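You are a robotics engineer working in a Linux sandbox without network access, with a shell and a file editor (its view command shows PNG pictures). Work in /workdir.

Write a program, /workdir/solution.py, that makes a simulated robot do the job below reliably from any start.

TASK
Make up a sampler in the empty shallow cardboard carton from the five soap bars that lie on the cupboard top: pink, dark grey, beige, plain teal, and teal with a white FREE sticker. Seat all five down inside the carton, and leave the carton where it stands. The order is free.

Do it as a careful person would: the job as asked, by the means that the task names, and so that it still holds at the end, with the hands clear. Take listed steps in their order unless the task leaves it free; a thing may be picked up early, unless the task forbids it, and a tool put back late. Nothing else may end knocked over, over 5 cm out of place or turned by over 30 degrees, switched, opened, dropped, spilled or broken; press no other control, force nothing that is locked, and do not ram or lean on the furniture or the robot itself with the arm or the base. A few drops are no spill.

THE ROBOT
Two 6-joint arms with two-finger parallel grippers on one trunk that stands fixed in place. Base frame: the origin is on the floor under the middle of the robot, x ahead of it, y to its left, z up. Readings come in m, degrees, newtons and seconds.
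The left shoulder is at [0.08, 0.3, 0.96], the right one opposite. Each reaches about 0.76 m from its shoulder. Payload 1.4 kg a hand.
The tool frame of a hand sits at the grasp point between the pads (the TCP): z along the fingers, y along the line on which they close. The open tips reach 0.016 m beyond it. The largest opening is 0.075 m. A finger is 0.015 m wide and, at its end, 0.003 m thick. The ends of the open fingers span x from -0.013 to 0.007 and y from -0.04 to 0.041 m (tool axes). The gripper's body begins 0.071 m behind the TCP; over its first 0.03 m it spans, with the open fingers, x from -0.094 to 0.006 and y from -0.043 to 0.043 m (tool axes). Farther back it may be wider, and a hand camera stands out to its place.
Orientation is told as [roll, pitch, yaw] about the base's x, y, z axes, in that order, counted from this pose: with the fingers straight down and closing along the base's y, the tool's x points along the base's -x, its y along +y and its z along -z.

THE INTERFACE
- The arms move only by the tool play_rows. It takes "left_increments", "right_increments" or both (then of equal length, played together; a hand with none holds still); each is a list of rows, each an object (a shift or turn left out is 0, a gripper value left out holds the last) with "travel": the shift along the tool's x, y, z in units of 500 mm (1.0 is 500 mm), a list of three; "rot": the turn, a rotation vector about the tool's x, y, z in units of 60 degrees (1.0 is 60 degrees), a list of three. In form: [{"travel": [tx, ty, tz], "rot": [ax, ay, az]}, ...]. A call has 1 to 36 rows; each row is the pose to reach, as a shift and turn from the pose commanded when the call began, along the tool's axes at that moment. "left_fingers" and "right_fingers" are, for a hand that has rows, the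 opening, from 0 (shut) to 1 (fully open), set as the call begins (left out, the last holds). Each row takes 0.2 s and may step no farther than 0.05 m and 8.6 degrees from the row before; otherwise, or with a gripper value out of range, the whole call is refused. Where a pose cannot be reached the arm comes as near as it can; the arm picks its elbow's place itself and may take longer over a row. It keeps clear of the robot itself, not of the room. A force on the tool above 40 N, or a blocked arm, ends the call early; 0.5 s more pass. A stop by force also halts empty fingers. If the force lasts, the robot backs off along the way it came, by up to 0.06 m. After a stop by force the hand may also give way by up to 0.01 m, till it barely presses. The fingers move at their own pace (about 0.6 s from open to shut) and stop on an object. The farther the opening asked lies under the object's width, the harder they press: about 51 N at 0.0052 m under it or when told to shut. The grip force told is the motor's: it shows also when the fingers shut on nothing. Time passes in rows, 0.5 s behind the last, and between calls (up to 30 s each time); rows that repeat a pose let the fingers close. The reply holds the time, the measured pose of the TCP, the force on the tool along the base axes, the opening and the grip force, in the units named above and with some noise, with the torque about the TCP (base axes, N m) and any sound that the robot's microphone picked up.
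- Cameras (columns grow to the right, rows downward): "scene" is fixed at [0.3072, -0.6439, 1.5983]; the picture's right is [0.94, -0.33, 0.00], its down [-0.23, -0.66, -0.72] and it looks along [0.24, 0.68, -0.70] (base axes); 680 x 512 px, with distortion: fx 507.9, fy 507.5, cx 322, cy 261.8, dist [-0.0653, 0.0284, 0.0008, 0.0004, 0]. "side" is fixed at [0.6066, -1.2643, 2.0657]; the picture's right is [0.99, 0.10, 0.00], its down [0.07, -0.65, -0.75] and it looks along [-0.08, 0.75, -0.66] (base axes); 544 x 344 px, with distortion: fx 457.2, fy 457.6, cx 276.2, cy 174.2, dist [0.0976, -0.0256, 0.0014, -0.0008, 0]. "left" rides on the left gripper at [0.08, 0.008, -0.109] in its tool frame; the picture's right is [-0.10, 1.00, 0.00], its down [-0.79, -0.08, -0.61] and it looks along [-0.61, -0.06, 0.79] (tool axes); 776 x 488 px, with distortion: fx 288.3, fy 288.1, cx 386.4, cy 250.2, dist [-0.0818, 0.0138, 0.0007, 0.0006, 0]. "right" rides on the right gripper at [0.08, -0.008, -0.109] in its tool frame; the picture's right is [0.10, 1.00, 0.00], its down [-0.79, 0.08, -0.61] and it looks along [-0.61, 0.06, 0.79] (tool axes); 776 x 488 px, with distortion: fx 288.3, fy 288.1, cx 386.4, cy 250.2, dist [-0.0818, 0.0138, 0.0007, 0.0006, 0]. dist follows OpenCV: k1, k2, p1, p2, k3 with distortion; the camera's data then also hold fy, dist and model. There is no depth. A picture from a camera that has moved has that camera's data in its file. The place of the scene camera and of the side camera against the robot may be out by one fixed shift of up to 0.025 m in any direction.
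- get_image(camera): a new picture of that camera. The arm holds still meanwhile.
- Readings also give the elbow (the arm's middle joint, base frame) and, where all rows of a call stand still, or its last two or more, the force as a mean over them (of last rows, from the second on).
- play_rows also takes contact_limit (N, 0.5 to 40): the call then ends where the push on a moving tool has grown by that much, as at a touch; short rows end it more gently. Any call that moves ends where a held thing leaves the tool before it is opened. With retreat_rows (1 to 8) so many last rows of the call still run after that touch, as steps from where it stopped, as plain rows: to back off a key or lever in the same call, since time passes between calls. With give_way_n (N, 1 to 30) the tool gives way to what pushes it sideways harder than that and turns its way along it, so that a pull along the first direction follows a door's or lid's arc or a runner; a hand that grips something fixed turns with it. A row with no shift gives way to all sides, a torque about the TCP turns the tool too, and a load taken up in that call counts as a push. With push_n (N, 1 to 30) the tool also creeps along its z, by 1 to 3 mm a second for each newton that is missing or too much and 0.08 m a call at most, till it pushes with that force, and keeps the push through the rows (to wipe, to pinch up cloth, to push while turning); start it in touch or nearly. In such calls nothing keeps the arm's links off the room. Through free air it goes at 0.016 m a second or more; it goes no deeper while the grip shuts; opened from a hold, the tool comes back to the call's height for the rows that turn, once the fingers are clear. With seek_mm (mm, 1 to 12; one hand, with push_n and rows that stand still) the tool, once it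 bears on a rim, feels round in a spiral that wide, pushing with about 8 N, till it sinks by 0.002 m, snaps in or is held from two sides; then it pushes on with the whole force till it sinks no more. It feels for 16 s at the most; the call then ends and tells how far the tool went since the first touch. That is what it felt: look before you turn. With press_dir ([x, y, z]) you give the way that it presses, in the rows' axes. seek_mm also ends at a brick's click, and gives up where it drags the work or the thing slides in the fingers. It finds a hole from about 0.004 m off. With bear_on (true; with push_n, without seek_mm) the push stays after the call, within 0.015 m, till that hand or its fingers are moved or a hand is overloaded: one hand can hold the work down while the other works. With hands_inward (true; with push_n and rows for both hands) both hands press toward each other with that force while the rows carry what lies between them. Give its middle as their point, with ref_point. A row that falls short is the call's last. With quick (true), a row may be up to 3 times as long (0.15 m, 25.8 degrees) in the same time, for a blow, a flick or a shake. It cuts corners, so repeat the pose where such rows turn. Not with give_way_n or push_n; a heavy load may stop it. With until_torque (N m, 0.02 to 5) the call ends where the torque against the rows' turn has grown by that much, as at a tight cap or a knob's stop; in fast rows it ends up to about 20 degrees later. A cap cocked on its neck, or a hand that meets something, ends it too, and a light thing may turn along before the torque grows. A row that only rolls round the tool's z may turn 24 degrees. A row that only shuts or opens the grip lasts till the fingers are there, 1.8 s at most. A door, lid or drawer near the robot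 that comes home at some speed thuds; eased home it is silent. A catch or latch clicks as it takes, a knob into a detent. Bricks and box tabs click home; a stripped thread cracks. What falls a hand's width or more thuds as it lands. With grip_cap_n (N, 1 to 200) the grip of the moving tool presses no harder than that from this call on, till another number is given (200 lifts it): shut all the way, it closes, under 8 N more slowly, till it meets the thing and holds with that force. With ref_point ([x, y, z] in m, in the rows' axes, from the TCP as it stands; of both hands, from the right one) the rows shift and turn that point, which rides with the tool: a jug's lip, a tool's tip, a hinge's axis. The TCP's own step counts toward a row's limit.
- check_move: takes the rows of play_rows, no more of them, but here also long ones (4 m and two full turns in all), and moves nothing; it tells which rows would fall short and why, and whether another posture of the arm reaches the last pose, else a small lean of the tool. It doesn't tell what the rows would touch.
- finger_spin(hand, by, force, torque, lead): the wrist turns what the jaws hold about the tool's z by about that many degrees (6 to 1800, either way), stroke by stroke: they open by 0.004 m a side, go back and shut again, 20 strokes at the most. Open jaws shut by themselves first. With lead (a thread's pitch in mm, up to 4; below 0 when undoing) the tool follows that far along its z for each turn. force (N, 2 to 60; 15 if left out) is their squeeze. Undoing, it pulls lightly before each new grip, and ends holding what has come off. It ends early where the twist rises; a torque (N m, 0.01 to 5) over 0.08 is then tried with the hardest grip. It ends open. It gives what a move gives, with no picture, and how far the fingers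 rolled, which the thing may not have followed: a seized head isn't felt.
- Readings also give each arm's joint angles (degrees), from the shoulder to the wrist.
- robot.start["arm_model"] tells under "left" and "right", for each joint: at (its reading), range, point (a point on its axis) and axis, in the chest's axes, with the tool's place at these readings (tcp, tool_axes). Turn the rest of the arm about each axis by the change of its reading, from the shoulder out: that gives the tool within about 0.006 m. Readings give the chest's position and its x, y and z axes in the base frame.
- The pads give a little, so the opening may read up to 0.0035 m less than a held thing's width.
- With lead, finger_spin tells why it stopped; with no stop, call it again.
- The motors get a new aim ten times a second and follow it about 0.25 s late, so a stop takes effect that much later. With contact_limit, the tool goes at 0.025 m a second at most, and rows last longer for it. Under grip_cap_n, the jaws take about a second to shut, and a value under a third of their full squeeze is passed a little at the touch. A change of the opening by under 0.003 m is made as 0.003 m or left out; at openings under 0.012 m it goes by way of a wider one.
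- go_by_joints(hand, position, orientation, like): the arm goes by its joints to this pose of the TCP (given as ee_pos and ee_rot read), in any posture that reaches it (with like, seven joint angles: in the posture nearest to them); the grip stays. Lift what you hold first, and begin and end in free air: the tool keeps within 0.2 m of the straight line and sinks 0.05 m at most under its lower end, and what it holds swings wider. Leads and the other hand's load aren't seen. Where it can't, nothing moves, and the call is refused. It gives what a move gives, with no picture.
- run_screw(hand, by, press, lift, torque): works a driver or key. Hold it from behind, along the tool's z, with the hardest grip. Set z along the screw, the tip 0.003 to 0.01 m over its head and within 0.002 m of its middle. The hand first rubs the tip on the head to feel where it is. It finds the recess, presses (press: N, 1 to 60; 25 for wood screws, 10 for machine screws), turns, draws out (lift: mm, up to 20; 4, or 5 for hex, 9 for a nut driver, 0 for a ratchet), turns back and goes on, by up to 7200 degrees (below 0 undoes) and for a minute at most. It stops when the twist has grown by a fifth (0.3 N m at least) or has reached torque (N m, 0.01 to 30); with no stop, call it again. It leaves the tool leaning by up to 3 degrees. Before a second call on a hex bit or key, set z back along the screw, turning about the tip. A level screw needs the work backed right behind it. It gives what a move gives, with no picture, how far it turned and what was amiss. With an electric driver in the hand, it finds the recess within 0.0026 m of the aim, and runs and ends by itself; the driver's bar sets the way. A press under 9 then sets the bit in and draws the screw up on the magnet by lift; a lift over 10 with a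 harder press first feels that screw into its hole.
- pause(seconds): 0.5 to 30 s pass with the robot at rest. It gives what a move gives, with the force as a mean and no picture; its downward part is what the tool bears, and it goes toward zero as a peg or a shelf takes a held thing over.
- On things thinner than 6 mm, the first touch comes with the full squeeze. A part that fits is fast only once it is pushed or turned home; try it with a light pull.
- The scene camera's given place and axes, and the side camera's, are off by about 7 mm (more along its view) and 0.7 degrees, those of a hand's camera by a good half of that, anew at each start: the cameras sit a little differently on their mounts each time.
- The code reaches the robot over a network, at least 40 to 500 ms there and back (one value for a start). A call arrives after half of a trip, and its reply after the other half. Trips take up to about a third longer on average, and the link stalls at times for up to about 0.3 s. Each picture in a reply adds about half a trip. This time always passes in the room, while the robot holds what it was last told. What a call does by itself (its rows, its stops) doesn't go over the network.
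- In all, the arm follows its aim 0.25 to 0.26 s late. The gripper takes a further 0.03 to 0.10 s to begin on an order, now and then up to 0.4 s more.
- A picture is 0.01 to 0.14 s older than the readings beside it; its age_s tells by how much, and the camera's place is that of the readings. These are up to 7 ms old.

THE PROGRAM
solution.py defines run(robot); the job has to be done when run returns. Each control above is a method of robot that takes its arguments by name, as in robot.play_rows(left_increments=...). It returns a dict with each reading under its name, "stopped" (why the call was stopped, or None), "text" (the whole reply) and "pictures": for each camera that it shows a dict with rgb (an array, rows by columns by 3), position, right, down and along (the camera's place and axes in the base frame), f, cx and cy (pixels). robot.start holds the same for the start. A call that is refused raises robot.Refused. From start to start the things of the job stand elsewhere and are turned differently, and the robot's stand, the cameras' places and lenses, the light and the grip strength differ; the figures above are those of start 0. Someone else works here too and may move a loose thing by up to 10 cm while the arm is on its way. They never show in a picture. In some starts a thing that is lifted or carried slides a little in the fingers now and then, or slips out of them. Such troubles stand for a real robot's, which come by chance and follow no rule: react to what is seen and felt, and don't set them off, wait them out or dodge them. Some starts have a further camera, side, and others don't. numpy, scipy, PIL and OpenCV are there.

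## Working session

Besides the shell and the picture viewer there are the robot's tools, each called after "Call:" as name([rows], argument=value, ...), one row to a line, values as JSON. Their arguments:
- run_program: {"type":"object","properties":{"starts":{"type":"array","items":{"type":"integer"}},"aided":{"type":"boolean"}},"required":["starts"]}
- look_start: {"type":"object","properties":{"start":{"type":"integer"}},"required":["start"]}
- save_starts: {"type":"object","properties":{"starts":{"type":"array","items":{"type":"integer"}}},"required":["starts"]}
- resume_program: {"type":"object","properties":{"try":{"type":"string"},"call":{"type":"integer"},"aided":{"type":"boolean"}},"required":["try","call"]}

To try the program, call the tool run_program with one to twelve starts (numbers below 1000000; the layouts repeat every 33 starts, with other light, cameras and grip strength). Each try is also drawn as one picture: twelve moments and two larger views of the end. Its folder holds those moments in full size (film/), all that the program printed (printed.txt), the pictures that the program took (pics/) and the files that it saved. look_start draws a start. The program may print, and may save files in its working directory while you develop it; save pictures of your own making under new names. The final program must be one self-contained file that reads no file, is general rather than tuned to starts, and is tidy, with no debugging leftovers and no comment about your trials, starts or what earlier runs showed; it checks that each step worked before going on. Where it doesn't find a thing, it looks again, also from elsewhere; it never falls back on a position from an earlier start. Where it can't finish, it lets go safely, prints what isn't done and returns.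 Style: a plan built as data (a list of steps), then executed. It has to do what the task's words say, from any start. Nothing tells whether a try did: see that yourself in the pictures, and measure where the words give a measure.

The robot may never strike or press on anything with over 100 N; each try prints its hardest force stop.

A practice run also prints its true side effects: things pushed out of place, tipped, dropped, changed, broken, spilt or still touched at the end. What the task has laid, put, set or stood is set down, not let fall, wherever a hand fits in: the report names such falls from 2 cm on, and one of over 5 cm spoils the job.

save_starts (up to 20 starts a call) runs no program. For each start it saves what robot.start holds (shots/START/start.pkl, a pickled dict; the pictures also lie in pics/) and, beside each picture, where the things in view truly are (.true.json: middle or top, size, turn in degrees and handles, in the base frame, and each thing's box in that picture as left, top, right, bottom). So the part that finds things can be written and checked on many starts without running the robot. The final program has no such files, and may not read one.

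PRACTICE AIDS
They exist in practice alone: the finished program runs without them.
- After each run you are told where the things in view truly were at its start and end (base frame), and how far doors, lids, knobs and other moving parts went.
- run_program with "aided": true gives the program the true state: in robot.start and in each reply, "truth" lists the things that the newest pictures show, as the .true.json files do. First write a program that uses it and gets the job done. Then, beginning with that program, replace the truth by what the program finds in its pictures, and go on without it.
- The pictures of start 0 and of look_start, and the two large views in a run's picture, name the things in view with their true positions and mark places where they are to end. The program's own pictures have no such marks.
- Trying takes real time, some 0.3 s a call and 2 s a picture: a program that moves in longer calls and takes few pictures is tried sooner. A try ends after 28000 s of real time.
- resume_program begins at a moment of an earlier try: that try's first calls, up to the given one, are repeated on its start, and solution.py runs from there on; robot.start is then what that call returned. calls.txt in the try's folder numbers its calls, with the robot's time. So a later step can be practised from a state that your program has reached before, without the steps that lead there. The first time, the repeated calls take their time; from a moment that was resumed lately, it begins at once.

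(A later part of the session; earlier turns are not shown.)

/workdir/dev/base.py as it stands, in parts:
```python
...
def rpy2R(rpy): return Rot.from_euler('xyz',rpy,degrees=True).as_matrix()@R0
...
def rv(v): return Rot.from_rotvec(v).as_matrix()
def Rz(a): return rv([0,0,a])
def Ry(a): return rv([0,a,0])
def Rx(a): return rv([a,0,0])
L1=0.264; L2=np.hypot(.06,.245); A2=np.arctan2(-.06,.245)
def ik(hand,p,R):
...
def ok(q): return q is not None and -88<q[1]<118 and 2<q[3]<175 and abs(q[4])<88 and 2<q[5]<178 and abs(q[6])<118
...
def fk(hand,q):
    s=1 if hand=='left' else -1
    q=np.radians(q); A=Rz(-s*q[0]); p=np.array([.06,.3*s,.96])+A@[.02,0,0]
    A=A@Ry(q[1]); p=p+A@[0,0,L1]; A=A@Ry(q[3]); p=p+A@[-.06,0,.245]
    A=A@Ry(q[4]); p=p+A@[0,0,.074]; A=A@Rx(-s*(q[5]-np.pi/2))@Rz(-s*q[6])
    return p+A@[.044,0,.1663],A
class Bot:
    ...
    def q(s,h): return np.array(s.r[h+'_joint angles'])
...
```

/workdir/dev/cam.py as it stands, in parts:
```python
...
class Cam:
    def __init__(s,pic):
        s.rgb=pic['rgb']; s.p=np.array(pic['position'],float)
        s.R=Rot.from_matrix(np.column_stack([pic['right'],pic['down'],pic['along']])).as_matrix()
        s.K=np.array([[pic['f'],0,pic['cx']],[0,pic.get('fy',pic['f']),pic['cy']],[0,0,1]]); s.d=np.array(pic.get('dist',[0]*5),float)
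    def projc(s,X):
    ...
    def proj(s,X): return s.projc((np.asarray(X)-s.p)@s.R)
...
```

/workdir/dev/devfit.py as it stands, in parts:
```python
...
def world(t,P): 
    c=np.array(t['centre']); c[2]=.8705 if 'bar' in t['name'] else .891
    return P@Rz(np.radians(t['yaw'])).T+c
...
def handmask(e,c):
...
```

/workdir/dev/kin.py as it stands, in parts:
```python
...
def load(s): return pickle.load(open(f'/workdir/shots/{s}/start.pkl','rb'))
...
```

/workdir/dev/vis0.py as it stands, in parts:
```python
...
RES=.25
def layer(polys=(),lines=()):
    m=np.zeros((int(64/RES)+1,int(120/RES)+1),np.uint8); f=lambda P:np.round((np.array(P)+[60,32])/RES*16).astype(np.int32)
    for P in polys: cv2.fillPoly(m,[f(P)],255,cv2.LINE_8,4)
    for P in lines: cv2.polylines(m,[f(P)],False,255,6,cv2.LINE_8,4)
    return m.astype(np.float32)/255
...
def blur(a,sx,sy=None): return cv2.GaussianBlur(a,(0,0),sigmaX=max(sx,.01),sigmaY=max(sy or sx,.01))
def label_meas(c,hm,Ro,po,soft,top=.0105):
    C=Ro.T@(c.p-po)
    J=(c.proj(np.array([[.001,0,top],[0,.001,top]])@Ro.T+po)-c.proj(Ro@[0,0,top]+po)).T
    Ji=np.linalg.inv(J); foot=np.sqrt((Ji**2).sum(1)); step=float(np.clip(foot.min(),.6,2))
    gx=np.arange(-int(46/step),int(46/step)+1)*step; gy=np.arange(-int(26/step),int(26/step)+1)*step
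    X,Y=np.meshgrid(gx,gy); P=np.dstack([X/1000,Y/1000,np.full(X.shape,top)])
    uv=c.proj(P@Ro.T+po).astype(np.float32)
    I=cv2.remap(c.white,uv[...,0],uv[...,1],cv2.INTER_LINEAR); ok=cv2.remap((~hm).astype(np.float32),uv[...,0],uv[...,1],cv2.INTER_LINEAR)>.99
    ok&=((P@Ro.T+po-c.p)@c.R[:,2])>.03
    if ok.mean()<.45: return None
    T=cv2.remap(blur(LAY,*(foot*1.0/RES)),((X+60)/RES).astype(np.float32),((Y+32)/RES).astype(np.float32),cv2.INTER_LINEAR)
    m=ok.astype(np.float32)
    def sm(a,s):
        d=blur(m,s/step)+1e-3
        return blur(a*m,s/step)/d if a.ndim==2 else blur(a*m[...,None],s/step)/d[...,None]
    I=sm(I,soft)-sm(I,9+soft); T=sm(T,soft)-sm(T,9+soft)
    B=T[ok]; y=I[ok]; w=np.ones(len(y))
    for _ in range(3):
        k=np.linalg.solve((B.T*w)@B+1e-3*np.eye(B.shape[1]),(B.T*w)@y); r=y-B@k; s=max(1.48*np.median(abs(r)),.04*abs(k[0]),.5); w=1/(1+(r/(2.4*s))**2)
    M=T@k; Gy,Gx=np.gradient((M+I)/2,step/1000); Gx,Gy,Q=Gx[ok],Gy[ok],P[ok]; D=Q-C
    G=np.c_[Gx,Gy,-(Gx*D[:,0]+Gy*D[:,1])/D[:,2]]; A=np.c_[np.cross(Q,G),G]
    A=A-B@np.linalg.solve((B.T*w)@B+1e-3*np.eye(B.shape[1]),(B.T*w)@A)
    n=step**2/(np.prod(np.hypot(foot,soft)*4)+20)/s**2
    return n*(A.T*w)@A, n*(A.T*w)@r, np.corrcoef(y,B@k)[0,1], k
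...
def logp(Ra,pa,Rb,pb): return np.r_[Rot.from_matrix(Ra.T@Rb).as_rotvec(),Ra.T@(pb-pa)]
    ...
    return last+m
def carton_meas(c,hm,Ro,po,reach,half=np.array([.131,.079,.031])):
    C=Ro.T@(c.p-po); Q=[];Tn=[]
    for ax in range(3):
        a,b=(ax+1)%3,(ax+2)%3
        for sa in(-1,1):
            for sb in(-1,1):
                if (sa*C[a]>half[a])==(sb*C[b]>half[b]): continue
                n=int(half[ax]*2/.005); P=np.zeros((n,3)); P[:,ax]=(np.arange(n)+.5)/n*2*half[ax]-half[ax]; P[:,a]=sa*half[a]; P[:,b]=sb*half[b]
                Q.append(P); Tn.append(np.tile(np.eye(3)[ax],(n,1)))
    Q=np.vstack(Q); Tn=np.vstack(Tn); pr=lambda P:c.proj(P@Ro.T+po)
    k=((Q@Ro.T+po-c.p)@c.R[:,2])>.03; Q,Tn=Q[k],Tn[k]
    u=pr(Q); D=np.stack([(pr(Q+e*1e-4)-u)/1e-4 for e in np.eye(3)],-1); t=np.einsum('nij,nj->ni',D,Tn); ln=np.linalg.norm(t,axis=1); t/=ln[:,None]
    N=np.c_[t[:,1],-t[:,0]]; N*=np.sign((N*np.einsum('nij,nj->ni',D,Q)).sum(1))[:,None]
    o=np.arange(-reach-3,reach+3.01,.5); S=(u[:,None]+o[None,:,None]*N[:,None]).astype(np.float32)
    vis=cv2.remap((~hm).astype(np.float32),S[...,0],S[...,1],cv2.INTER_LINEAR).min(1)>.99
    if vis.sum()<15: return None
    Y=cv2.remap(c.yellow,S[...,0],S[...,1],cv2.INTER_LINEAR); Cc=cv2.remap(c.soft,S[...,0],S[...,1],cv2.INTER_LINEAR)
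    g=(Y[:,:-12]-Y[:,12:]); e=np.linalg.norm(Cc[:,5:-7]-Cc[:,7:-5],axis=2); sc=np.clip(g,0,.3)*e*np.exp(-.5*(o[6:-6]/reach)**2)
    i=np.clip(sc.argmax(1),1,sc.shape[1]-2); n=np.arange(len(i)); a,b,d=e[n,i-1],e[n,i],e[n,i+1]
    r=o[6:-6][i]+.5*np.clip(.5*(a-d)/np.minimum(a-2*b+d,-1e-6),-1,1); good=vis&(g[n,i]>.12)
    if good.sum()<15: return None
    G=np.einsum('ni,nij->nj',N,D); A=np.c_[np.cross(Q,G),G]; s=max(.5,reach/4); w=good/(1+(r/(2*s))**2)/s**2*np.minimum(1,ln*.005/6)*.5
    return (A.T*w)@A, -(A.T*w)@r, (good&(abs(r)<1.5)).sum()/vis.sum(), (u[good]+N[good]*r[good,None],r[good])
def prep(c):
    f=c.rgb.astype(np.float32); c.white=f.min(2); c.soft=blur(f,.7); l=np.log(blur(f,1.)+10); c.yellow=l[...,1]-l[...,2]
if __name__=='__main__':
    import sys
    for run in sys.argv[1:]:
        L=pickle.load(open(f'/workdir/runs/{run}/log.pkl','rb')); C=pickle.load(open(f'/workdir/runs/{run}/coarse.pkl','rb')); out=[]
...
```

```bash
cd /workdir/dev; cat > ana1.py <<'E'
from vis0 import *
import vis0,sys
np.set_printoptions(precision=2,suppress=True,linewidth=220)
RUNS='003_start0 004_start7 004_start8 004_start12 004_start14'.split()
def chain(hand,q):
    s=1 if hand=='left' else -1; q=np.radians(q); P=[];A_=[]
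    p=np.array([.06,.3*s,.96]); P.append(p); A_.append([0,0,-s]); A=Rz(-s*q[0]); p=p+A@[.02,0,0]; P.append(p); A_.append(A[:,1])
    A=A@Ry(q[1]); p=p+A@[0,0,L1]; P.append(p); A_.append(A[:,1]); A=A@Ry(q[3]); p=p+A@[-.06,0,.245]; P.append(p); A_.append(A[:,1])
    A=A@Ry(q[4]); p=p+A@[0,0,.074]; P.append(p); A_.append(-s*A[:,0]); A=A@Rx(-s*(q[5]-np.pi/2))@Rz(-s*q[6]); P.append(p); A_.append(-s*A[:,2])
    return np.array(P),np.array(A_,float),p+A@[.044,0,.1663],A
def grav(hand,q):
    P,A,t,R=chain(hand,q); ms=[(2,1.5,(P[1]+P[2])/2),(3,1.0,(P[2]+P[3])/2),(4,.47,P[4]),(5,.4,P[4]+R@[-.02,0,.02]),(6,.55,P[4]+R@[.008,0,.085])]
    return np.array([sum(A[j]@np.cross(c-P[j],[0,0,-9.81*m]) for k,m,c in ms if j<k) for j in range(6)])
def prepm(m):
    w,V=np.linalg.eigh(m['H']); w=np.maximum(w,1e-6); m['U']=(V*np.sqrt(w)).T; m['r0']=(V.T@m['g'])/np.sqrt(w)
def model(o,x,mode):
    dq=x[:6].copy()
    if 'g' in mode: dq=dq+x[12:18]*o['tau']
    if 's' in mode: dq=dq+x[18:24]*np.tanh(o['tau']/.05)
    if 'c' in mode: dq=dq+x[24:30]*np.sin(np.radians(o['q6']))+x[30:36]*np.cos(np.radians(o['q6']))
    p,R=fk(o['cam'],o['q']+np.insert(dq,2,0))
    return R@o['Rm']@rv(np.radians(x[6:9])),p+R@(o['pm']+x[9:12]/1000)
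def res(o,R,p,G):
    out=[]
    for m in o['ms']:
        Ro,po=m['Ro'],m['po']
        t=R.T@(po-p)
        if m['k']!='carton': t=R.T@(po+Ro@(G[:3]/1000)+[0,0,.0105]-p)/(1+G[3]/100)-R.T@[0,0,.0105]
        out.append(m['U']@logp(m['Rco'],m['tco'],R.T@Ro,t)+m['r0'])
    return np.concatenate(out)
def loadall(runs=RUNS):
    D={}
    for run in runs:
        for o in pickle.load(open(f'/workdir/runs/{run}/meas.pkl','rb')):
            h=o['cam']; pr=np.array(o['read'][h+'_ee_pos']); Rr=rpy2R(o['read'][h+'_ee_rot'])
            o['q']=np.array(o['read'][h+'_joint angles']); s=1 if h=='left' else -1
            o['Rm']=Rot.from_matrix(np.array([[-.098*s,.9952,.0],[-.787,-.0775*s,-.612],[-.609,-.06*s,.7907]]).T).as_matrix(); o['pm']=np.array([.08,.008*s,-.1095])
            o['q']=ik(h,o['pn']-o['Rn']@o['Rm'].T@o['pm'],o['Rn']@o['Rm'].T)[0]
            o['tau']=grav(h,o['q']); o['q6']=np.delete(o['q'],2)
            for m in o['ms']: prepm(m)
            D.setdefault((run,h),[]).append(o)
    return D
PRI=np.r_[[4]*6,[.6]*3,[4]*3,[.5]*6,[.5]*6,[1]*12]
def fitarm(os_,G,mode,x0=None):
    f=lambda x:np.concatenate([res(o,*model(o,x,mode),G) for o in os_ if o['ms']]+[x/PRI])
    return least_squares(f,np.zeros(36) if x0 is None else x0,loss='soft_l1',f_scale=2,max_nfev=25)
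def stats(os_,x,G,mode):
    out=[]
    for o in os_:
        if len(o['ms'])<2: continue
        R,p=model(o,x,mode); s=least_squares(lambda y:np.r_[res(o,rv(y[:3])@R,p+y[3:],G),y/([.02]*3+[.005]*3)],np.zeros(6),loss='soft_l1',f_scale=2,x_scale=[.01]*3+[.003]*3)
        y=s.x; out.append(np.r_[np.degrees(y[:3]),1000*(y[3:]+np.cross(y[:3],R@o['Rm'].T@-o['pm'])),np.sqrt(np.mean(s.fun**2))])
    return np.array(out)
if __name__=='__main__':
    D=loadall(); G=np.zeros(4); X={}
    for it in range(2):
        for k,v in D.items(): X[k]=fitarm(v,G,'g',X.get(k)).x
        def f(g): return np.concatenate([res(o,*model(o,X[k],'g'),g) for k,v in D.items() for o in v if o['ms']])
        def full(z):
            return np.concatenate([res(o,*model(o,np.r_[z[4+18*i:22+18*i],np.zeros(18)],'g'),z[:4]) for i,(k,v) in enumerate(D.items()) for o in v if o['ms']]+[z[4:]/np.tile(PRI[:18],len(D))])
        if it==0:
            s=least_squares(full,np.r_[G,np.concatenate([X[k][:18] for k in D])],loss='soft_l1',f_scale=2,max_nfev=6); G=s.x[:4]; print('G',G)
    for mode in('','g','gs','gc'):
        print('mode',mode)
        for k,v in D.items():
            s=fitarm(v,G,mode,X[k]); st=stats(v,s.x,G,mode)
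            print(k[0][4:],k[1][0],'cost %.0f'%s.cost,s.x[:18] if mode=='g' else '','rms',np.sqrt((st**2).mean(0)))
    pickle.dump((X,G),open('cal.pkl','wb'))
E
time python3 ana1.py
```

```text
G [ 0.    0.01 -0.   -0.01]
mode 
start0 l cost 981  rms [0.3  0.6  0.19 1.64 1.67 2.12 3.4 ]
start0 r cost 1661  rms [0.49 0.56 0.57 2.82 5.39 3.31 2.36]
start7 l cost 2706  rms [0.69 0.53 0.34 2.01 2.26 2.23 4.23]
start7 r cost 2407  rms [1.06 0.78 0.34 2.59 2.68 5.72 5.28]
start8 l cost 2155  rms [1.22 1.47 0.56 3.87 4.11 5.85 3.78]
start8 r cost 677  rms [1.21 1.18 0.55 2.07 1.99 5.62 3.13]
start12 l cost 3162  rms [0.65 1.24 0.5  3.64 2.32 5.07 4.37]
start12 r cost 489  rms [1.23 0.3  0.15 1.1  3.39 5.56 4.1 ]
start14 l cost 2370  rms [0.88 1.16 0.48 5.08 4.43 4.29 3.86]
start14 r cost 1108  rms [0.94 0.18 0.24 2.11 2.12 3.9  5.19]
mode g
start0 l cost 842 [-0.7  -2.51  1.23 -1.45 -3.21 -5.98 -0.31  0.41  0.39  2.48  1.18 -0.82  0.    0.11  0.15 -0.45  1.12  0.95] rms [0.35 0.53 0.2  1.59 1.76 2.   3.41]
start0 r cost 1214 [-0.94  3.18 -7.35  3.85 -0.24  2.51  0.89  0.07 -0.03 -3.42  2.83  9.87 -0.   -0.12  0.61  3.35 -1.23 -0.03] rms [0.58 0.51 0.64 2.36 4.57 2.48 2.35]
start7 l cost 2523 [ -0.07   1.54   7.79  -1.45   0.07   0.12  -0.27   0.18   0.09   6.07   1.01 -16.92   0.    -0.09  -1.33   0.61  -2.28  10.15] rms [0.61 0.54 0.34 2.05 2.05 1.88 4.22]
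start7 r cost 1909 [ 0.63 -4.63  5.07 -4.09 -1.28 -0.91 -0.45 -0.02 -0.04 -1.81  0.08 -2.92 -0.    0.23 -0.17 -0.57  1.29  1.26] rms [0.7  0.74 0.4  1.84 2.47 4.   5.25]
start8 l cost 1941 [-0.12  2.95 -0.71  1.    0.19 -4.48 -0.72 -0.06  0.23  5.38 -2.56 -8.56  0.   -0.14 -0.07 -0.25 -1.53  0.27] rms [1.19 1.2  0.58 3.24 3.86 4.46 3.77]
start8 r cost 540 [ 1.    0.17  0.72  1.4   2.33  1.13  0.12 -0.28 -0.24  5.97  0.54 -2.44  0.    0.03 -0.41  1.52 -3.24 -0.22] rms [1.42 0.59 0.49 1.69 2.3  6.03 3.1 ]
start12 l cost 2699 [-1.17  3.76  2.5   1.85 -2.1   1.46 -0.07 -0.05 -0.12 -0.23  0.6  -4.24  0.   -0.15 -0.82  0.85 -5.72 -0.56] rms [0.7  1.06 0.44 2.55 2.89 5.22 4.37]
start12 r cost 443 [ 0.79 -0.13 -1.95 -0.95  1.84  2.09 -0.38  0.4   0.11 -4.59  4.78  1.43 -0.    0.1   0.38  0.28 -0.45 -0.05] rms [1.16 0.12 0.18 0.78 2.96 5.09 4.1 ]
start14 l cost 1762 [  1.06   5.24  -9.59   3.56   2.12  -3.93  -0.05   0.22   0.28   1.43  -0.07 -10.95  -0.    -0.2    1.04   0.37  -3.02   0.62] rms [0.9  1.27 0.49 4.76 4.98 4.77 3.87]
start14 r cost 998 [ -0.11   6.49  15.21  -0.28  -0.4   -2.58  -0.34  -0.15  -0.37  10.53   2.23 -24.58  -0.    -0.34  -3.15   1.59  -9.15   0.26] rms [0.74 0.24 0.34 1.82 2.87 3.04 5.19]
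mode gs
start0 l cost 784  rms [0.33 0.54 0.2  1.63 1.47 2.06 3.4 ]
start0 r cost 1213  rms [0.58 0.52 0.64 2.41 4.66 2.42 2.35]
start7 l cost 2475  rms [0.61 0.55 0.35 2.08 2.02 1.88 4.22]
start7 r cost 1756  rms [0.9  0.71 0.46 1.78 2.99 3.85 5.29]
start8 l cost 1924  rms [1.21 1.23 0.59 3.1  3.96 4.5  3.77]
start8 r cost 520  rms [1.3  0.68 0.48 1.75 2.34 5.78 3.1 ]
start12 l cost 2613  rms [0.67 1.01 0.44 2.64 2.64 5.07 4.36]
start12 r cost 428  rms [1.17 0.13 0.17 0.75 3.07 5.   4.1 ]
start14 l cost 1745  rms [0.91 1.27 0.52 4.72 4.96 4.73 3.87]
start14 r cost 930  rms [0.79 0.09 0.34 2.33 1.86 3.76 5.18]
mode gc
start0 l cost 765  rms [0.3  0.45 0.22 1.02 1.67 1.77 3.4 ]
start0 r cost 820  rms [0.73 0.65 0.69 3.6  4.14 2.5  2.36]
start7 l cost 1783  rms [0.56 0.41 0.47 1.87 2.04 1.91 4.23]
start7 r cost 1207  rms [0.83 0.88 0.49 1.85 1.76 3.41 5.26]
start8 l cost 1219  rms [1.05 0.82 0.6  2.68 2.08 5.85 3.76]
start8 r cost 403  rms [1.49 0.41 0.38 1.27 4.56 5.05 3.08]
start12 l cost 2143  rms [0.73 1.37 0.55 3.09 2.07 5.03 4.37]
start12 r cost 333  rms [1.58 0.37 0.34 2.19 5.24 5.88 4.12]
start14 l cost 1045  rms [0.68 1.35 0.58 2.86 2.75 3.09 3.89]
start14 r cost 671  rms [0.56 0.25 0.44 3.09 1.31 4.19 5.18]
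real	1m49.175s
user	1m48.324s
sys	0m0.150s
```

```bash
cd /workdir/dev; cat > ana2.py <<'E'
from ana1 import *
from scipy.sparse import lil_matrix
LP=np.array([[-.03,.014],[.026,.014],[.035,-.018],[-.035,-.018]])
def points(run):
    L=pickle.load(open(f'/workdir/runs/{run}/log.pkl','rb')); O=pickle.load(open(f'/workdir/runs/{run}/meas.pkl','rb'))
    for o in O:
        e=L[o['i']]; c=Cam(e['pic']); hm=handmask(e,c); hm[:3]=hm[-3:]=True; hm[:,:3]=hm[:,-3:]=True; c.p=np.zeros(3); c.R=np.eye(3); prep(c); o['K']=c.K;o['d']=c.d
        for m in o['ms']:
            if m['k']=='carton':
                pts,r=carton_meas(c,hm,m['Rco'],m['tco'],3)[5]; pts=pts[abs(r)<1.5][::3]; ray=c.ray(pts); m['ray']=ray
                E=[(i,j) for i in range(8) for j in range(i) if bin(i^j).count('1')==1]; X=CP@m['Rco'].T+m['tco']
                C=m['Rco'].T@-m['tco']; keep=[]
                for i,j in E:
                    ax=[a for a in range(3) if CP[i,a]==CP[j,a]]; v=[np.sign(CP[i,a])*C[a]>abs(CP[i,a]) for a in ax]
                    if v[0]!=v[1]: keep.append((i,j))
                n=np.array([np.cross(X[i],X[j]) for i,j in keep]); n/=np.linalg.norm(n,axis=1)[:,None]
                m['edge']=np.array(keep)[abs(ray@n.T).argmin(1)]
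            else:
                g=np.stack(np.meshgrid(np.arange(-92,93)*.0005,np.arange(-52,53)*.0005),-1); P=np.dstack([g,np.full(g.shape[:2],.0105)])
                uv=c.proj(P@m['Rco'].T+m['tco']).astype(np.float32); I=cv2.remap(c.white,uv[...,0],uv[...,1],cv2.INTER_CUBIC); ok=cv2.remap((~hm).astype(np.uint8),uv[...,0],uv[...,1],0)
                k=label_meas(c,hm,m['Rco'],m['tco'],.5)[3]; T=cv2.remap(blur(LAY,3)@k.astype(np.float32),((g[...,0]*1000+60)/RES).astype(np.float32),((g[...,1]*1000+32)/RES).astype(np.float32),1)
                try: cc,H=cv2.findTransformECC(T-blur(T,20),I-blur(I,20),np.eye(3,dtype=np.float32),cv2.MOTION_HOMOGRAPHY,(3,50,1e-5),ok,3)
                except cv2.error: cc=0
                m['uv']=None
                if cc>.85 and ok.mean()>.9:
                    q=(cv2.perspectiveTransform((LP/.0005+[92,52])[None],H)[0]-[92,52])*.0005; X=np.c_[q,[.0105]*4]@m['Rco'].T+m['tco']; m['uv']=X[:,:2]/X[:,2:]
        o['ms']=[m for m in o['ms'] if m['k']=='carton' or m['uv'] is not None]
    return O
if __name__=='__main__':
    A={r:points(r) for r in RUNS}; pickle.dump(A,open('pts.pkl','wb'))
    pics=[(r,o) for r in A for o in A[r] if len(o['ms'])>=2]; objs={}
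    for r,o in pics:
        for m in o['ms']: m['id']=objs.setdefault((r,tuple(m['po'])),len(objs))
    NG=15; n0=NG+3*len(objs)
    def rpic(o,x,G,Z):
        R=rv(x[:3]/288)@o['R']; p=o['p']+x[3:]/1000; out=[]
        for m in o['ms']:
            z=Z[m['id']]; Ro=Rz(np.radians(z[2]))@m['Ro']; po=m['po']+[z[0]/1000,z[1]/1000,0]
            if m['k']=='carton':
                X=((CP+np.sign(CP)*[G[9],G[10],0]/1000+np.where(CP[:,2:]>0,G[11],G[12])*[0,0,.001])@Ro.T+po-p)@R; n=np.cross(X[m['edge'][:,0]],X[m['edge'][:,1]]); n/=np.linalg.norm(n[:,:2],axis=1)[:,None]
                out.append((n*(m['ray']+[G[13]/288,G[14]/288,0])).sum(1)*288/.6)
            else:
                X=(np.c_[LP+G[:8].reshape(4,2)/1000,[.0105+G[8]/1000]*4]@Ro.T+po-p)@R; out.append((X[:,:2]/X[:,2:]-m['uv']-G[13:15]/288).ravel()*288/.25)
        return np.concatenate(out)
    def f(x):
        Z=x[NG:n0].reshape(-1,3); return np.concatenate([rpic(o,x[n0+6*i:n0+6*i+6],x[:NG],Z) for i,(r,o) in enumerate(pics)]+[x[NG:n0]/.3,x[n0:]/30])
    x=np.zeros(n0+6*len(pics)); N=len(f(x)); S=lil_matrix((N,len(x)),dtype=int); k=0
    for i,(r,o) in enumerate(pics):
        n=len(rpic(o,x[:6],x[:NG],x[NG:n0].reshape(-1,3))); S[k:k+n,:NG]=1; S[k:k+n,n0+6*i:n0+6*i+6]=1
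        for m in o['ms']: S[k:k+n,NG+3*m['id']:NG+3*m['id']+3]=1
        k+=n
    for j in range(NG,len(x)): S[k,j]=1; k+=1
    from scipy.optimize._numdiff import approx_derivative, group_columns
    grp=group_columns(S); import scipy.sparse as sp
    for it in range(10):
        r=f(x); J=approx_derivative(f,x,method='2-point',abs_step=1e-4,sparsity=(S,grp)); w=1/(1+(r/(3 if it>3 else 10))**2); w[-(len(x)-NG):]=1
        H=(J.T@sp.diags(w)@J).toarray()+1e-3*np.eye(len(x)); x-=np.linalg.solve(H,J.T@(w*r))
    print('med',np.median(abs(r)),'label',x[:8].reshape(4,2),'top',x[8],'carton',x[9:13],'pp',x[13:15]); print('sd',np.sqrt(np.diag(np.linalg.inv(H)))[:NG]); print('obj rms',x[NG:n0].reshape(-1,3).std(0))
    cov=np.linalg.inv(H); out=[]
    for i,(r,o) in enumerate(pics):
        y=x[n0+6*i:n0+6*i+6]; out.append(dict(run=r,o={k:v for k,v in o.items() if k!='ms'},R=rv(y[:3]/288)@o['R'],p=o['p']+y[3:]/1000,cov=cov[n0+6*i:n0+6*i+6,n0+6*i:n0+6*i+6],rms=np.sqrt(np.mean(rpic(o,y,x[:NG],x[NG:n0].reshape(-1,3))**2))))
    print(np.array([o['rms'] for o in out])); pickle.dump(out,open('truecam.pkl','wb'))
E
time python3 ana2.py
```

```text
Traceback (most recent call last):
  File "/workdir/dev/ana2.py", line 30, in <module>
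    A={r:points(r) for r in RUNS}; pickle.dump(A,open('pts.pkl','wb'))
         ~~~~~~^^^
  File "/workdir/dev/ana2.py", line 10, in points
    pts,r=carton_meas(c,hm,m['Rco'],m['tco'],3)[5]; pts=pts[abs(r)<1.5][::3]; ray=c.ray(pts); m['ray']=ray
          ~~~~~~~~~~~~~~~~~~~~~~~~~~~~~~~~~~~~~^^^
IndexError: tuple index out of range

real	0m0.804s
user	0m0.743s
sys	0m0.114s
```

```bash
cd /workdir/dev; sed -i "s/m\['tco'\],3)\[5\]/m['tco'],3)[3]/" ana2.py; time python3 ana2.py
```

```text
med 0.4648744519100845 label [[ 1.92 -0.63]
 [-0.95 -0.81]
 [-0.83  0.82]
 [ 2.01  1.31]] top 7.296936995630838 carton [ 0.13 -0.21  5.53  7.81] pp [0.51 0.98]
sd [0.09 0.1  0.09 0.1  0.09 0.1  0.09 0.1  2.72 0.08 0.05 2.72 2.72 0.15 0.24]
obj rms [0.28 0.32 0.29]
[1.04 1.31 1.07 1.08 0.59 1.74 0.64 0.77 0.7  1.28 0.8  0.83 0.64 0.76 0.84 1.04 0.66 1.92 1.2  2.15 1.26 1.71 0.79 1.29 1.55 1.98 1.4  0.54 0.9  0.83 5.18 1.25 0.98 1.06 1.03 1.21 3.2  0.95 1.1  1.67 1.41 1.34 1.62
 0.87 1.07 1.61 0.56 1.03 0.94 0.96 0.71 0.92 0.92 1.01 0.84 1.57 0.89 1.56 1.69 1.24 0.94 1.03 1.27]
real	0m12.169s
user	0m11.896s
sys	0m0.450s
```

```bash
cd /workdir/dev; python3 - <<'E'
import re
s=open('vis0.py').read()
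s=s.replace("f=lambda P:np.round((np.array(P)+[60,32])/RES*16)","f=lambda P:np.round((np.array(P)@np.array([[.9545,-.0053],[0,.944]])+[.47,.05]+[60,32])/RES*16)")
s=s.replace("half=np.array([.131,.079,.031])","half=np.array([.131,.079,.030])").replace("int(46/step)","int(45/step)").replace("int(26/step)","int(25/step)")
s=s.replace("""            c=Cam(e['pic']); hm=handmask(e,c); hm[:3]""","""            if CAL:
                import ana1; o=[o for o in DD[(run,e['cam'])] if o['i']==i][0]; R,p=ana1.model(o,CAL[0][(run,e['cam'])],'g')
            c=Cam(e['pic']); hm=handmask(e,c); hm[:3]""").replace("    import sys\n","    import sys,ana1; CAL=pickle.load(open('cal.pkl','rb')); DD=ana1.loadall(sys.argv[1:])\n")
open('vis0.py','w').write(s)
s=open('cam.py').read(); s=s.replace("pic['cx']]","pic['cx']-.5]").replace("pic['cy']]","pic['cy']-.5]"); open('cam.py','w').write(s)
s=open('devfit.py').read(); s=s.replace("c*.031]","c*.030]").replace("else .891","else .890"); open('devfit.py','w').write(s)
E
(python3 vis0.py 003_start0 004_start7 004_start8 & python3 vis0.py 004_start12 004_start14; wait) | grep -o "^0.*'\]"; python3 ana2.py
cat > ana3.py <<'E'
from ana1 import *
D=loadall(); T=pickle.load(open('truecam.pkl','rb'))
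for mode in ('','g','gs','gc'):
  print('mode',mode)
  for k,v in D.items():
    S=[(o,t) for o in v for t in T if t['run']==k[0] and t['o']['i']==o['i'] and t['rms']<2]
    if len(S)<6: continue
    def e(o,t,x):
        R,p=model(o,x,mode); return np.r_[Rot.from_matrix(t['R']@R.T).as_rotvec()*288,(t['p']-p)*1000]
    def f(x): return np.concatenate([np.linalg.solve(np.linalg.cholesky(t['cov']+np.diag([.5]*3+[.3]*3)**2),e(o,t,x)) for o,t in S]+[x/PRI])
    s=least_squares(f,np.zeros(36),loss='soft_l1',f_scale=2); E=np.array([e(o,t,s.x) for o,t in S])*np.r_[[57.3/288]*3,1,1,1]
    print(k[0][4:],k[1][0],len(S),'cost %.0f'%s.cost,s.x[:18 if mode else 12] if len(mode)<2 else '','rms',np.sqrt((E**2).mean(0)))
E
python3 ana3.py
```

```text
004_start12 ['pbtc', 'bt', 'bt', '', '', 'ptc', 'pc', 'pbtc', 'ptc', 'tc', 'cs', 'tc', 'pc', 'tc', 'd', 's', 'd', 'ds', 'ds', 's', 'p', '', 'pts', 'tcs', 'c']
004_start14 ['pbc', 'p', 'ptc', 'pbc', 'pbt', 'pt', 'pb', 'pbc', 'ptc', 'ptc', 'tc', 'pdtcs', 'c', 'c', 'd', 's', 'd', 'ds', 'dcs', 's', 'cs', 't', 'p', 'ts', 'ds']
003_start0 ['ptc', 'c', 'c', 'c', 'tc', 'pbc', 'c', 'tc', 'pbc', 'pbc', 'tc', 'pc', 'ptc', 'pbc', 'pcs', 'cs', 'c', 'dc', 'c', '', 'pcs', 'cs', 'pc', 'cs', 'cs', 'c', 'c', 'dcs']
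004_start7 ['pc', 'pbtc', 'ptc', 'pbtc', 'pbc', 'bt', 'ptc', 'pbt', 'btc', 'cs', 'pdtcs', 'pbc', 'pbc', 'pdtcs', 'd', 'dcs', 'ds', 's', 'dcs', 'cs', 'pcs', 'pcs', 'cs', 'dcs', 'pdcs']
004_start8 ['ptc', 'b', 't', 'pt', 'pb', 'pbtc', 'pbtc', 'pbtc', 'pcs', 'btcs', 'tc', 'cs', 'c', 'd', 'ds', 'd', 'cs', 'ds', 'dcs', 'c', 'c', 'c', 'ptc', 'ptc']
med 0.5098176121651347 label [[ 0.06 -0.04]
 [-0.34 -0.03]
 [ 0.01 -0.02]
 [-0.33 -0.03]] top 0.4251507920808618 carton [ 0.22 -0.2   0.55  1.12] pp [0.12 0.48]
sd [0.09 0.1  0.09 0.09 0.09 0.1  0.09 0.1  2.67 0.07 0.05 2.67 2.67 0.13 0.23]
obj rms [0.25 0.27 0.3 ]
[0.85 1.26 0.8  1.06 0.72 1.31 1.09 0.81 0.94 0.89 0.85 0.72 0.91 0.81 0.56 1.79 0.96 1.83 1.35 2.63 1.03 0.92 1.52 2.08 1.69 0.51 0.96 0.75 1.31 3.49 1.36 1.12 1.21 1.19 3.68 1.11 1.04 1.4  1.57 2.77 1.04 1.17 1.2
 1.4  1.07 1.48 1.03 0.87 1.   0.96 0.83 0.87 1.47 1.5  0.98 0.71 1.45 1.42 1.59 1.47 0.93 1.29 1.07 1.14 1.45]
mode 
start0 l 7 cost 23 [-0.43 -1.31  1.36 -1.39 -2.61 -6.   -0.19  0.2   0.21  4.11  1.57 -0.42] rms [0.15 0.14 0.13 0.65 0.67 1.53]
start0 r 7 cost 102 [-0.43  1.66 -3.02  6.77 -0.21  2.4   0.68  0.08  0.38 -7.21 -3.92 12.55] rms [0.09 0.13 0.22 2.19 4.05 1.9 ]
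start7 l 9 cost 52 [ 0.01  0.4  -0.09  0.31  0.15  0.06 -0.03 -0.1  -0.17  4.55  1.72 -7.86] rms [0.3  0.19 0.1  0.93 0.89 1.09]
start7 r 7 cost 74 [ 0.26 -3.06  4.73 -4.81 -1.69 -1.19  0.23 -0.28 -0.41 -3.16  2.68 -5.73] rms [0.33 0.4  0.11 1.07 2.23 2.81]
start12 l 8 cost 70 [-1.68  2.92 -6.38  7.07 -2.46  0.68 -0.56  0.02 -0.02  0.69  0.32 16.6 ] rms [0.33 0.2  0.25 2.24 0.7  2.76]
start14 l 9 cost 147 [ 0.73  2.29 -4.36  5.02  1.77 -4.6   0.01 -0.18 -0.19 -2.16  2.73  6.47] rms [0.36 0.28 0.26 2.92 2.62 4.75]
mode g
start0 l 7 cost 22 [-0.42 -1.42  0.27 -1.25 -2.57 -6.   -0.21  0.17  0.18  4.57  1.77  0.62 -0.    0.02  0.14  0.23  0.11 -0.02] rms [0.13 0.12 0.13 0.63 0.65 1.44]
start0 r 7 cost 93 [-0.56  1.65 -5.42  5.29 -0.09  2.32  0.54  0.25  0.46 -7.05 -2.73 13.52 -0.    0.02  0.36  2.13  0.47 -0.05] rms [0.22 0.1  0.2  1.55 3.95 1.82]
start7 l 9 cost 49 [ 0.02 -0.06 -1.66  0.64  0.16  0.07 -0.09 -0.08 -0.16  4.69  1.79 -6.75 -0.    0.06  0.26 -0.11  0.7   0.04] rms [0.28 0.18 0.1  0.86 0.94 1.6 ]
start7 r 7 cost 62 [ 0.34 -4.4   3.2  -4.22 -1.57 -1.15  0.03 -0.15 -0.25 -3.05  1.76 -4.01 -0.    0.18  0.21 -0.21  1.14  0.06] rms [0.24 0.33 0.12 1.54 2.14 1.7 ]
start12 l 8 cost 63 [-1.57  3.12 -5.71  6.19 -2.3   0.79 -0.47  0.05 -0.01  0.46  0.48 14.18 -0.   -0.03  0.02  0.32 -1.86  0.02] rms [0.24 0.2  0.27 2.29 0.82 2.59]
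start14 l 9 cost 133 [  0.68   3.42 -11.06   4.92   1.87  -4.67  -0.01  -0.26  -0.25  -1.69   2.64   7.37   0.    -0.09   1.14   1.31  -1.03  -0.  ] rms [0.33 0.46 0.25 2.56 2.69 3.85]
mode gs
start0 l 7 cost 22  rms [0.14 0.12 0.12 0.62 0.63 1.43]
start0 r 7 cost 91  rms [0.19 0.1  0.16 1.65 3.88 1.81]
start7 l 9 cost 46  rms [0.29 0.19 0.11 0.9  0.93 1.84]
start7 r 7 cost 58  rms [0.3  0.29 0.16 1.42 2.15 2.03]
start12 l 8 cost 58  rms [0.21 0.19 0.28 2.26 0.88 2.38]
start14 l 9 cost 130  rms [0.36 0.47 0.25 2.43 2.77 3.84]
mode gc
start0 l 7 cost 20  rms [0.11 0.12 0.12 0.56 0.63 1.28]
start0 r 7 cost 87  rms [0.28 0.14 0.22 1.62 3.51 1.61]
start7 l 9 cost 34  rms [0.27 0.16 0.12 0.89 0.87 1.51]
start7 r 7 cost 43  rms [0.2  0.27 0.38 1.46 1.53 1.6 ]
start12 l 8 cost 45  rms [0.22 0.28 0.13 1.6  0.94 2.71]
start14 l 9 cost 79  rms [0.27 0.54 0.39 1.47 1.34 2.17]
```

```bash
cd /workdir/dev; cat > ana3.py <<'E'
from ana1 import *
D=loadall(); T=pickle.load(open('truecam.pkl','rb'))
def model2(o,x,mode):
    dq=x[:6].copy()
    if 'g' in mode: dq=dq+x[12:18]*o['tau']*.3
    if 'l' in mode: dq=dq+x[18:24]*np.radians(o['q6']-[20,20,70,60,90,0])*2
    p,R=fk(o['cam'],o['q']+np.insert(dq,2,0)); b=np.array([.06,.3 if o['cam']=='left' else -.3,.92])
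    if 'k' in mode:
        P,A,t,_=chain(o['cam'],o['q']); p=p+x[30]*.004*(P[2]-P[1])/.264+x[31]*.004*(P[3]-P[2])/.252
    if 't' in mode: p=p+x[24:27]*.01
    if 'r' in mode: r=rv(np.radians(x[27:30])); p=b+r@(p-b); R=r@R
    return R@o['Rm']@rv(np.radians(x[6:9])),p+R@(o['pm']+x[9:12]/1000)
PRI=np.r_[[4]*6,[.4]*3,[2.5]*3,[1]*24]
for mode in ('','g','l','k','t','r','tr','tg'):
  tot=[]
  for k,v in D.items():
    S=[(o,t) for o in v for t in T if t['run']==k[0] and t['o']['i']==o['i'] and t['rms']<2]
    if len(S)<6: continue
    def e(o,t,x):
        R,p=model2(o,x,mode); return np.r_[Rot.from_matrix(t['R']@R.T).as_rotvec()*288,(t['p']-p)*1000]
    def f(x): return np.concatenate([np.linalg.solve(np.linalg.cholesky(t['cov']+np.diag([.5]*3+[.3]*3)**2),e(o,t,x)) for o,t in S]+[x/PRI])
    s=least_squares(f,np.zeros(36),loss='soft_l1',f_scale=2); E=np.array([e(o,t,s.x) for o,t in S])*np.r_[[57.3/288]*3,1,1,1]
    tot.append(s.cost)
    if mode in('t','tr'): print(k[0][4:],k[1][0],len(S),'cost %.0f'%s.cost,s.x[:12],s.x[24:30],'rms',np.sqrt((E**2).mean(0)))
  print(mode,np.array(tot))
E
python3 ana3.py
```

```text
 [ 24.05 108.57  55.01  75.77  75.31 148.81]
g [ 23.25 103.61  52.41  65.42  71.25 140.08]
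l [21.71 95.66 36.79 52.59 61.65 83.3 ]
k [ 23.37 103.14  52.39  68.76  72.18 113.27]
start0 l 7 cost 21 [-0.69 -0.85  1.21 -1.72 -2.61 -6.28 -0.13  0.17  0.08  3.34  1.84  0.1 ] [-0.37 -0.15  0.2   0.    0.    0.  ] rms [0.13 0.14 0.13 0.64 0.79 1.09]
start0 r 7 cost 20 [ 0.38 -0.26  0.87  4.89 -0.16  3.35  0.52  0.06 -0.03 -2.61  2.03 -1.17] [ 2.13 -0.53 -0.44  0.    0.    0.  ] rms [0.08 0.14 0.2  0.54 0.9  1.06]
start7 l 9 cost 43 [-0.01 -0.36  0.5   0.55  0.21  0.04 -0.1  -0.11 -0.2   5.3   1.79 -6.59] [ 0.36 -0.09  0.05  0.    0.    0.  ] rms [0.3  0.19 0.09 0.87 0.77 1.09]
start7 r 7 cost 45 [-0.12 -0.59 -0.27 -2.3  -1.79 -1.53  0.28 -0.23 -0.39 -3.26  2.77  1.75] [-1.05 -0.3  -0.09  0.    0.    0.  ] rms [0.32 0.36 0.12 0.75 1.25 1.01]
start12 l 8 cost 47 [-1.16  0.36 -0.95  4.01 -2.5   1.23 -0.5   0.07  0.08  0.83 -0.57  3.83] [ 1.07  0.07 -0.39  0.    0.    0.  ] rms [0.37 0.22 0.27 1.37 0.95 2.18]
start14 l 9 cost 39 [ 0.41  0.19 -0.26  3.38  1.67 -5.02 -0.16 -0.13 -0.25 -0.04  3.29 -6.99] [ 1.24 -0.69 -0.46  0.    0.    0.  ] rms [0.27 0.24 0.26 1.22 1.06 0.85]
t [20.93 19.52 43.34 44.57 46.63 38.53]
r [ 20.9  105.13  48.29  63.48  68.08 148.19]
start0 l 7 cost 20 [-0.65 -0.46  1.17 -1.72 -2.92 -6.08 -0.05  0.17  0.07  3.18  1.97 -0.09] [-0.3  -0.01  0.11  0.24 -0.54  0.04] rms [0.12 0.14 0.1  0.65 0.9  1.07]
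start0 r 7 cost 16 [ 0.3  -0.48  0.89  4.94 -0.41  3.51  0.32  0.22  0.12 -1.92  1.31 -0.55] [ 2.17 -0.61 -0.28 -0.58  0.14  0.01] rms [0.08 0.06 0.18 0.4  0.8  0.81]
start7 l 9 cost 27 [-0.02  0.39  0.74  0.6   0.14  0.04  0.04 -0.12 -0.2   4.89  1.73 -6.86] [ 0.58 -0.07 -0.12 -0.03 -1.15  0.  ] rms [0.14 0.18 0.1  0.7  0.69 1.21]
start7 r 7 cost 26 [-0.45 -1.14  0.24 -2.94 -2.66 -1.48  0.24 -0.09 -0.24 -3.11  2.37  1.77] [-1.13 -0.59  0.24 -1.18  0.17 -0.03] rms [0.26 0.14 0.11 0.53 0.78 1.94]
start12 l 8 cost 23 [-0.9   0.92  0.14  3.4  -2.9   1.62 -0.43  0.04  0.03  0.4  -0.18  3.48] [ 1.35  0.34 -0.4   0.42 -1.22  0.06] rms [0.13 0.19 0.22 1.18 0.72 1.08]
start14 l 9 cost 36 [ 0.32  0.32 -0.2   3.39  1.46 -5.03 -0.16 -0.15 -0.27  0.05  3.4  -6.54] [ 1.28 -0.67 -0.49  0.14 -0.28 -0.02] rms [0.22 0.22 0.26 1.22 0.97 1.05]
tr [19.65 16.18 27.47 25.78 23.46 36.21]
tg [20.15 17.89 37.56 40.09 42.9  37.91]
```

```bash
cd /workdir/dev; python3 - <<'E'
from ana1 import *
for run in RUNS:
    L=pickle.load(open(f'/workdir/runs/{run}/log.pkl','rb')); E=[]
    for e in L[2:]:
        h=e['cam']; p,R=fk(h,e['read'][h+'_joint angles']); c=Cam(e['pic']); Rr=rpy2R(e['read'][h+'_ee_rot'])
        E.append(np.r_[(p-e['read'][h+'_ee_pos'])*1000,np.degrees(Rot.from_matrix(R.T@Rr).magnitude())])
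    print(run,np.abs(E).max(0))
ims={'left':[],'right':[]}
for s in range(20):
    d=pickle.load(open(f'/workdir/shots/{s}/start.pkl','rb'))
    for h in ims:
        c=Cam(d['pictures'][h]); p=np.array(d[h+'_ee_pos']); R=rpy2R(d[h+'_ee_rot'])
        ims[h].append((c.rgb,R.T@(c.p-p),R.T@c.R,d[h+'_width']))
for h in ims:
    print(h,np.mean([x[1] for x in ims[h]],0)*1000,np.std([x[1] for x in ims[h]],0)*1000); Rm=Rot.from_matrix([x[2] for x in ims[h]]); np.set_printoptions(precision=4); print(Rm.mean().as_matrix().T,np.degrees((Rm*Rm.mean().inv()).magnitude()).max(),[x[3] for x in ims[h]][:6])
a=[x[0][190:400,150:620,::-1] for x in ims['left'][:6]]
cv2.imwrite('/workdir/view/a.png',(255*(np.vstack([np.hstack(a[:3]),np.hstack(a[3:])])/255.)**.7).astype(np.uint8))
E
```

```text
003_start0 [0.55 0.44 0.75 0.17]
004_start7 [0.49 0.56 0.66 0.13]
004_start8 [0.41 0.35 0.68 0.14]
004_start12 [0.48 0.61 0.67 0.15]
004_start14 [0.59 0.6  0.52 0.16]
left [  80.18    7.79 -109.41] [0.45 0.4  0.13]
[[-0.0978  0.9952  0.0004]
 [-0.7868 -0.0771 -0.6123]
 [-0.6094 -0.0603  0.7906]] 0.15469349226689777 [0.0751, 0.0751, 0.075, 0.075, 0.075, 0.075]
right [  80.0387   -7.862  -109.6161] [0.2601 0.1798 0.1848]
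[[ 0.0972  0.9953  0.0004]
 [-0.7869  0.0771 -0.6123]
 [-0.6094  0.0592  0.7907]] 0.17907634897729935 [0.0751, 0.0751, 0.075, 0.075, 0.075, 0.075]
```

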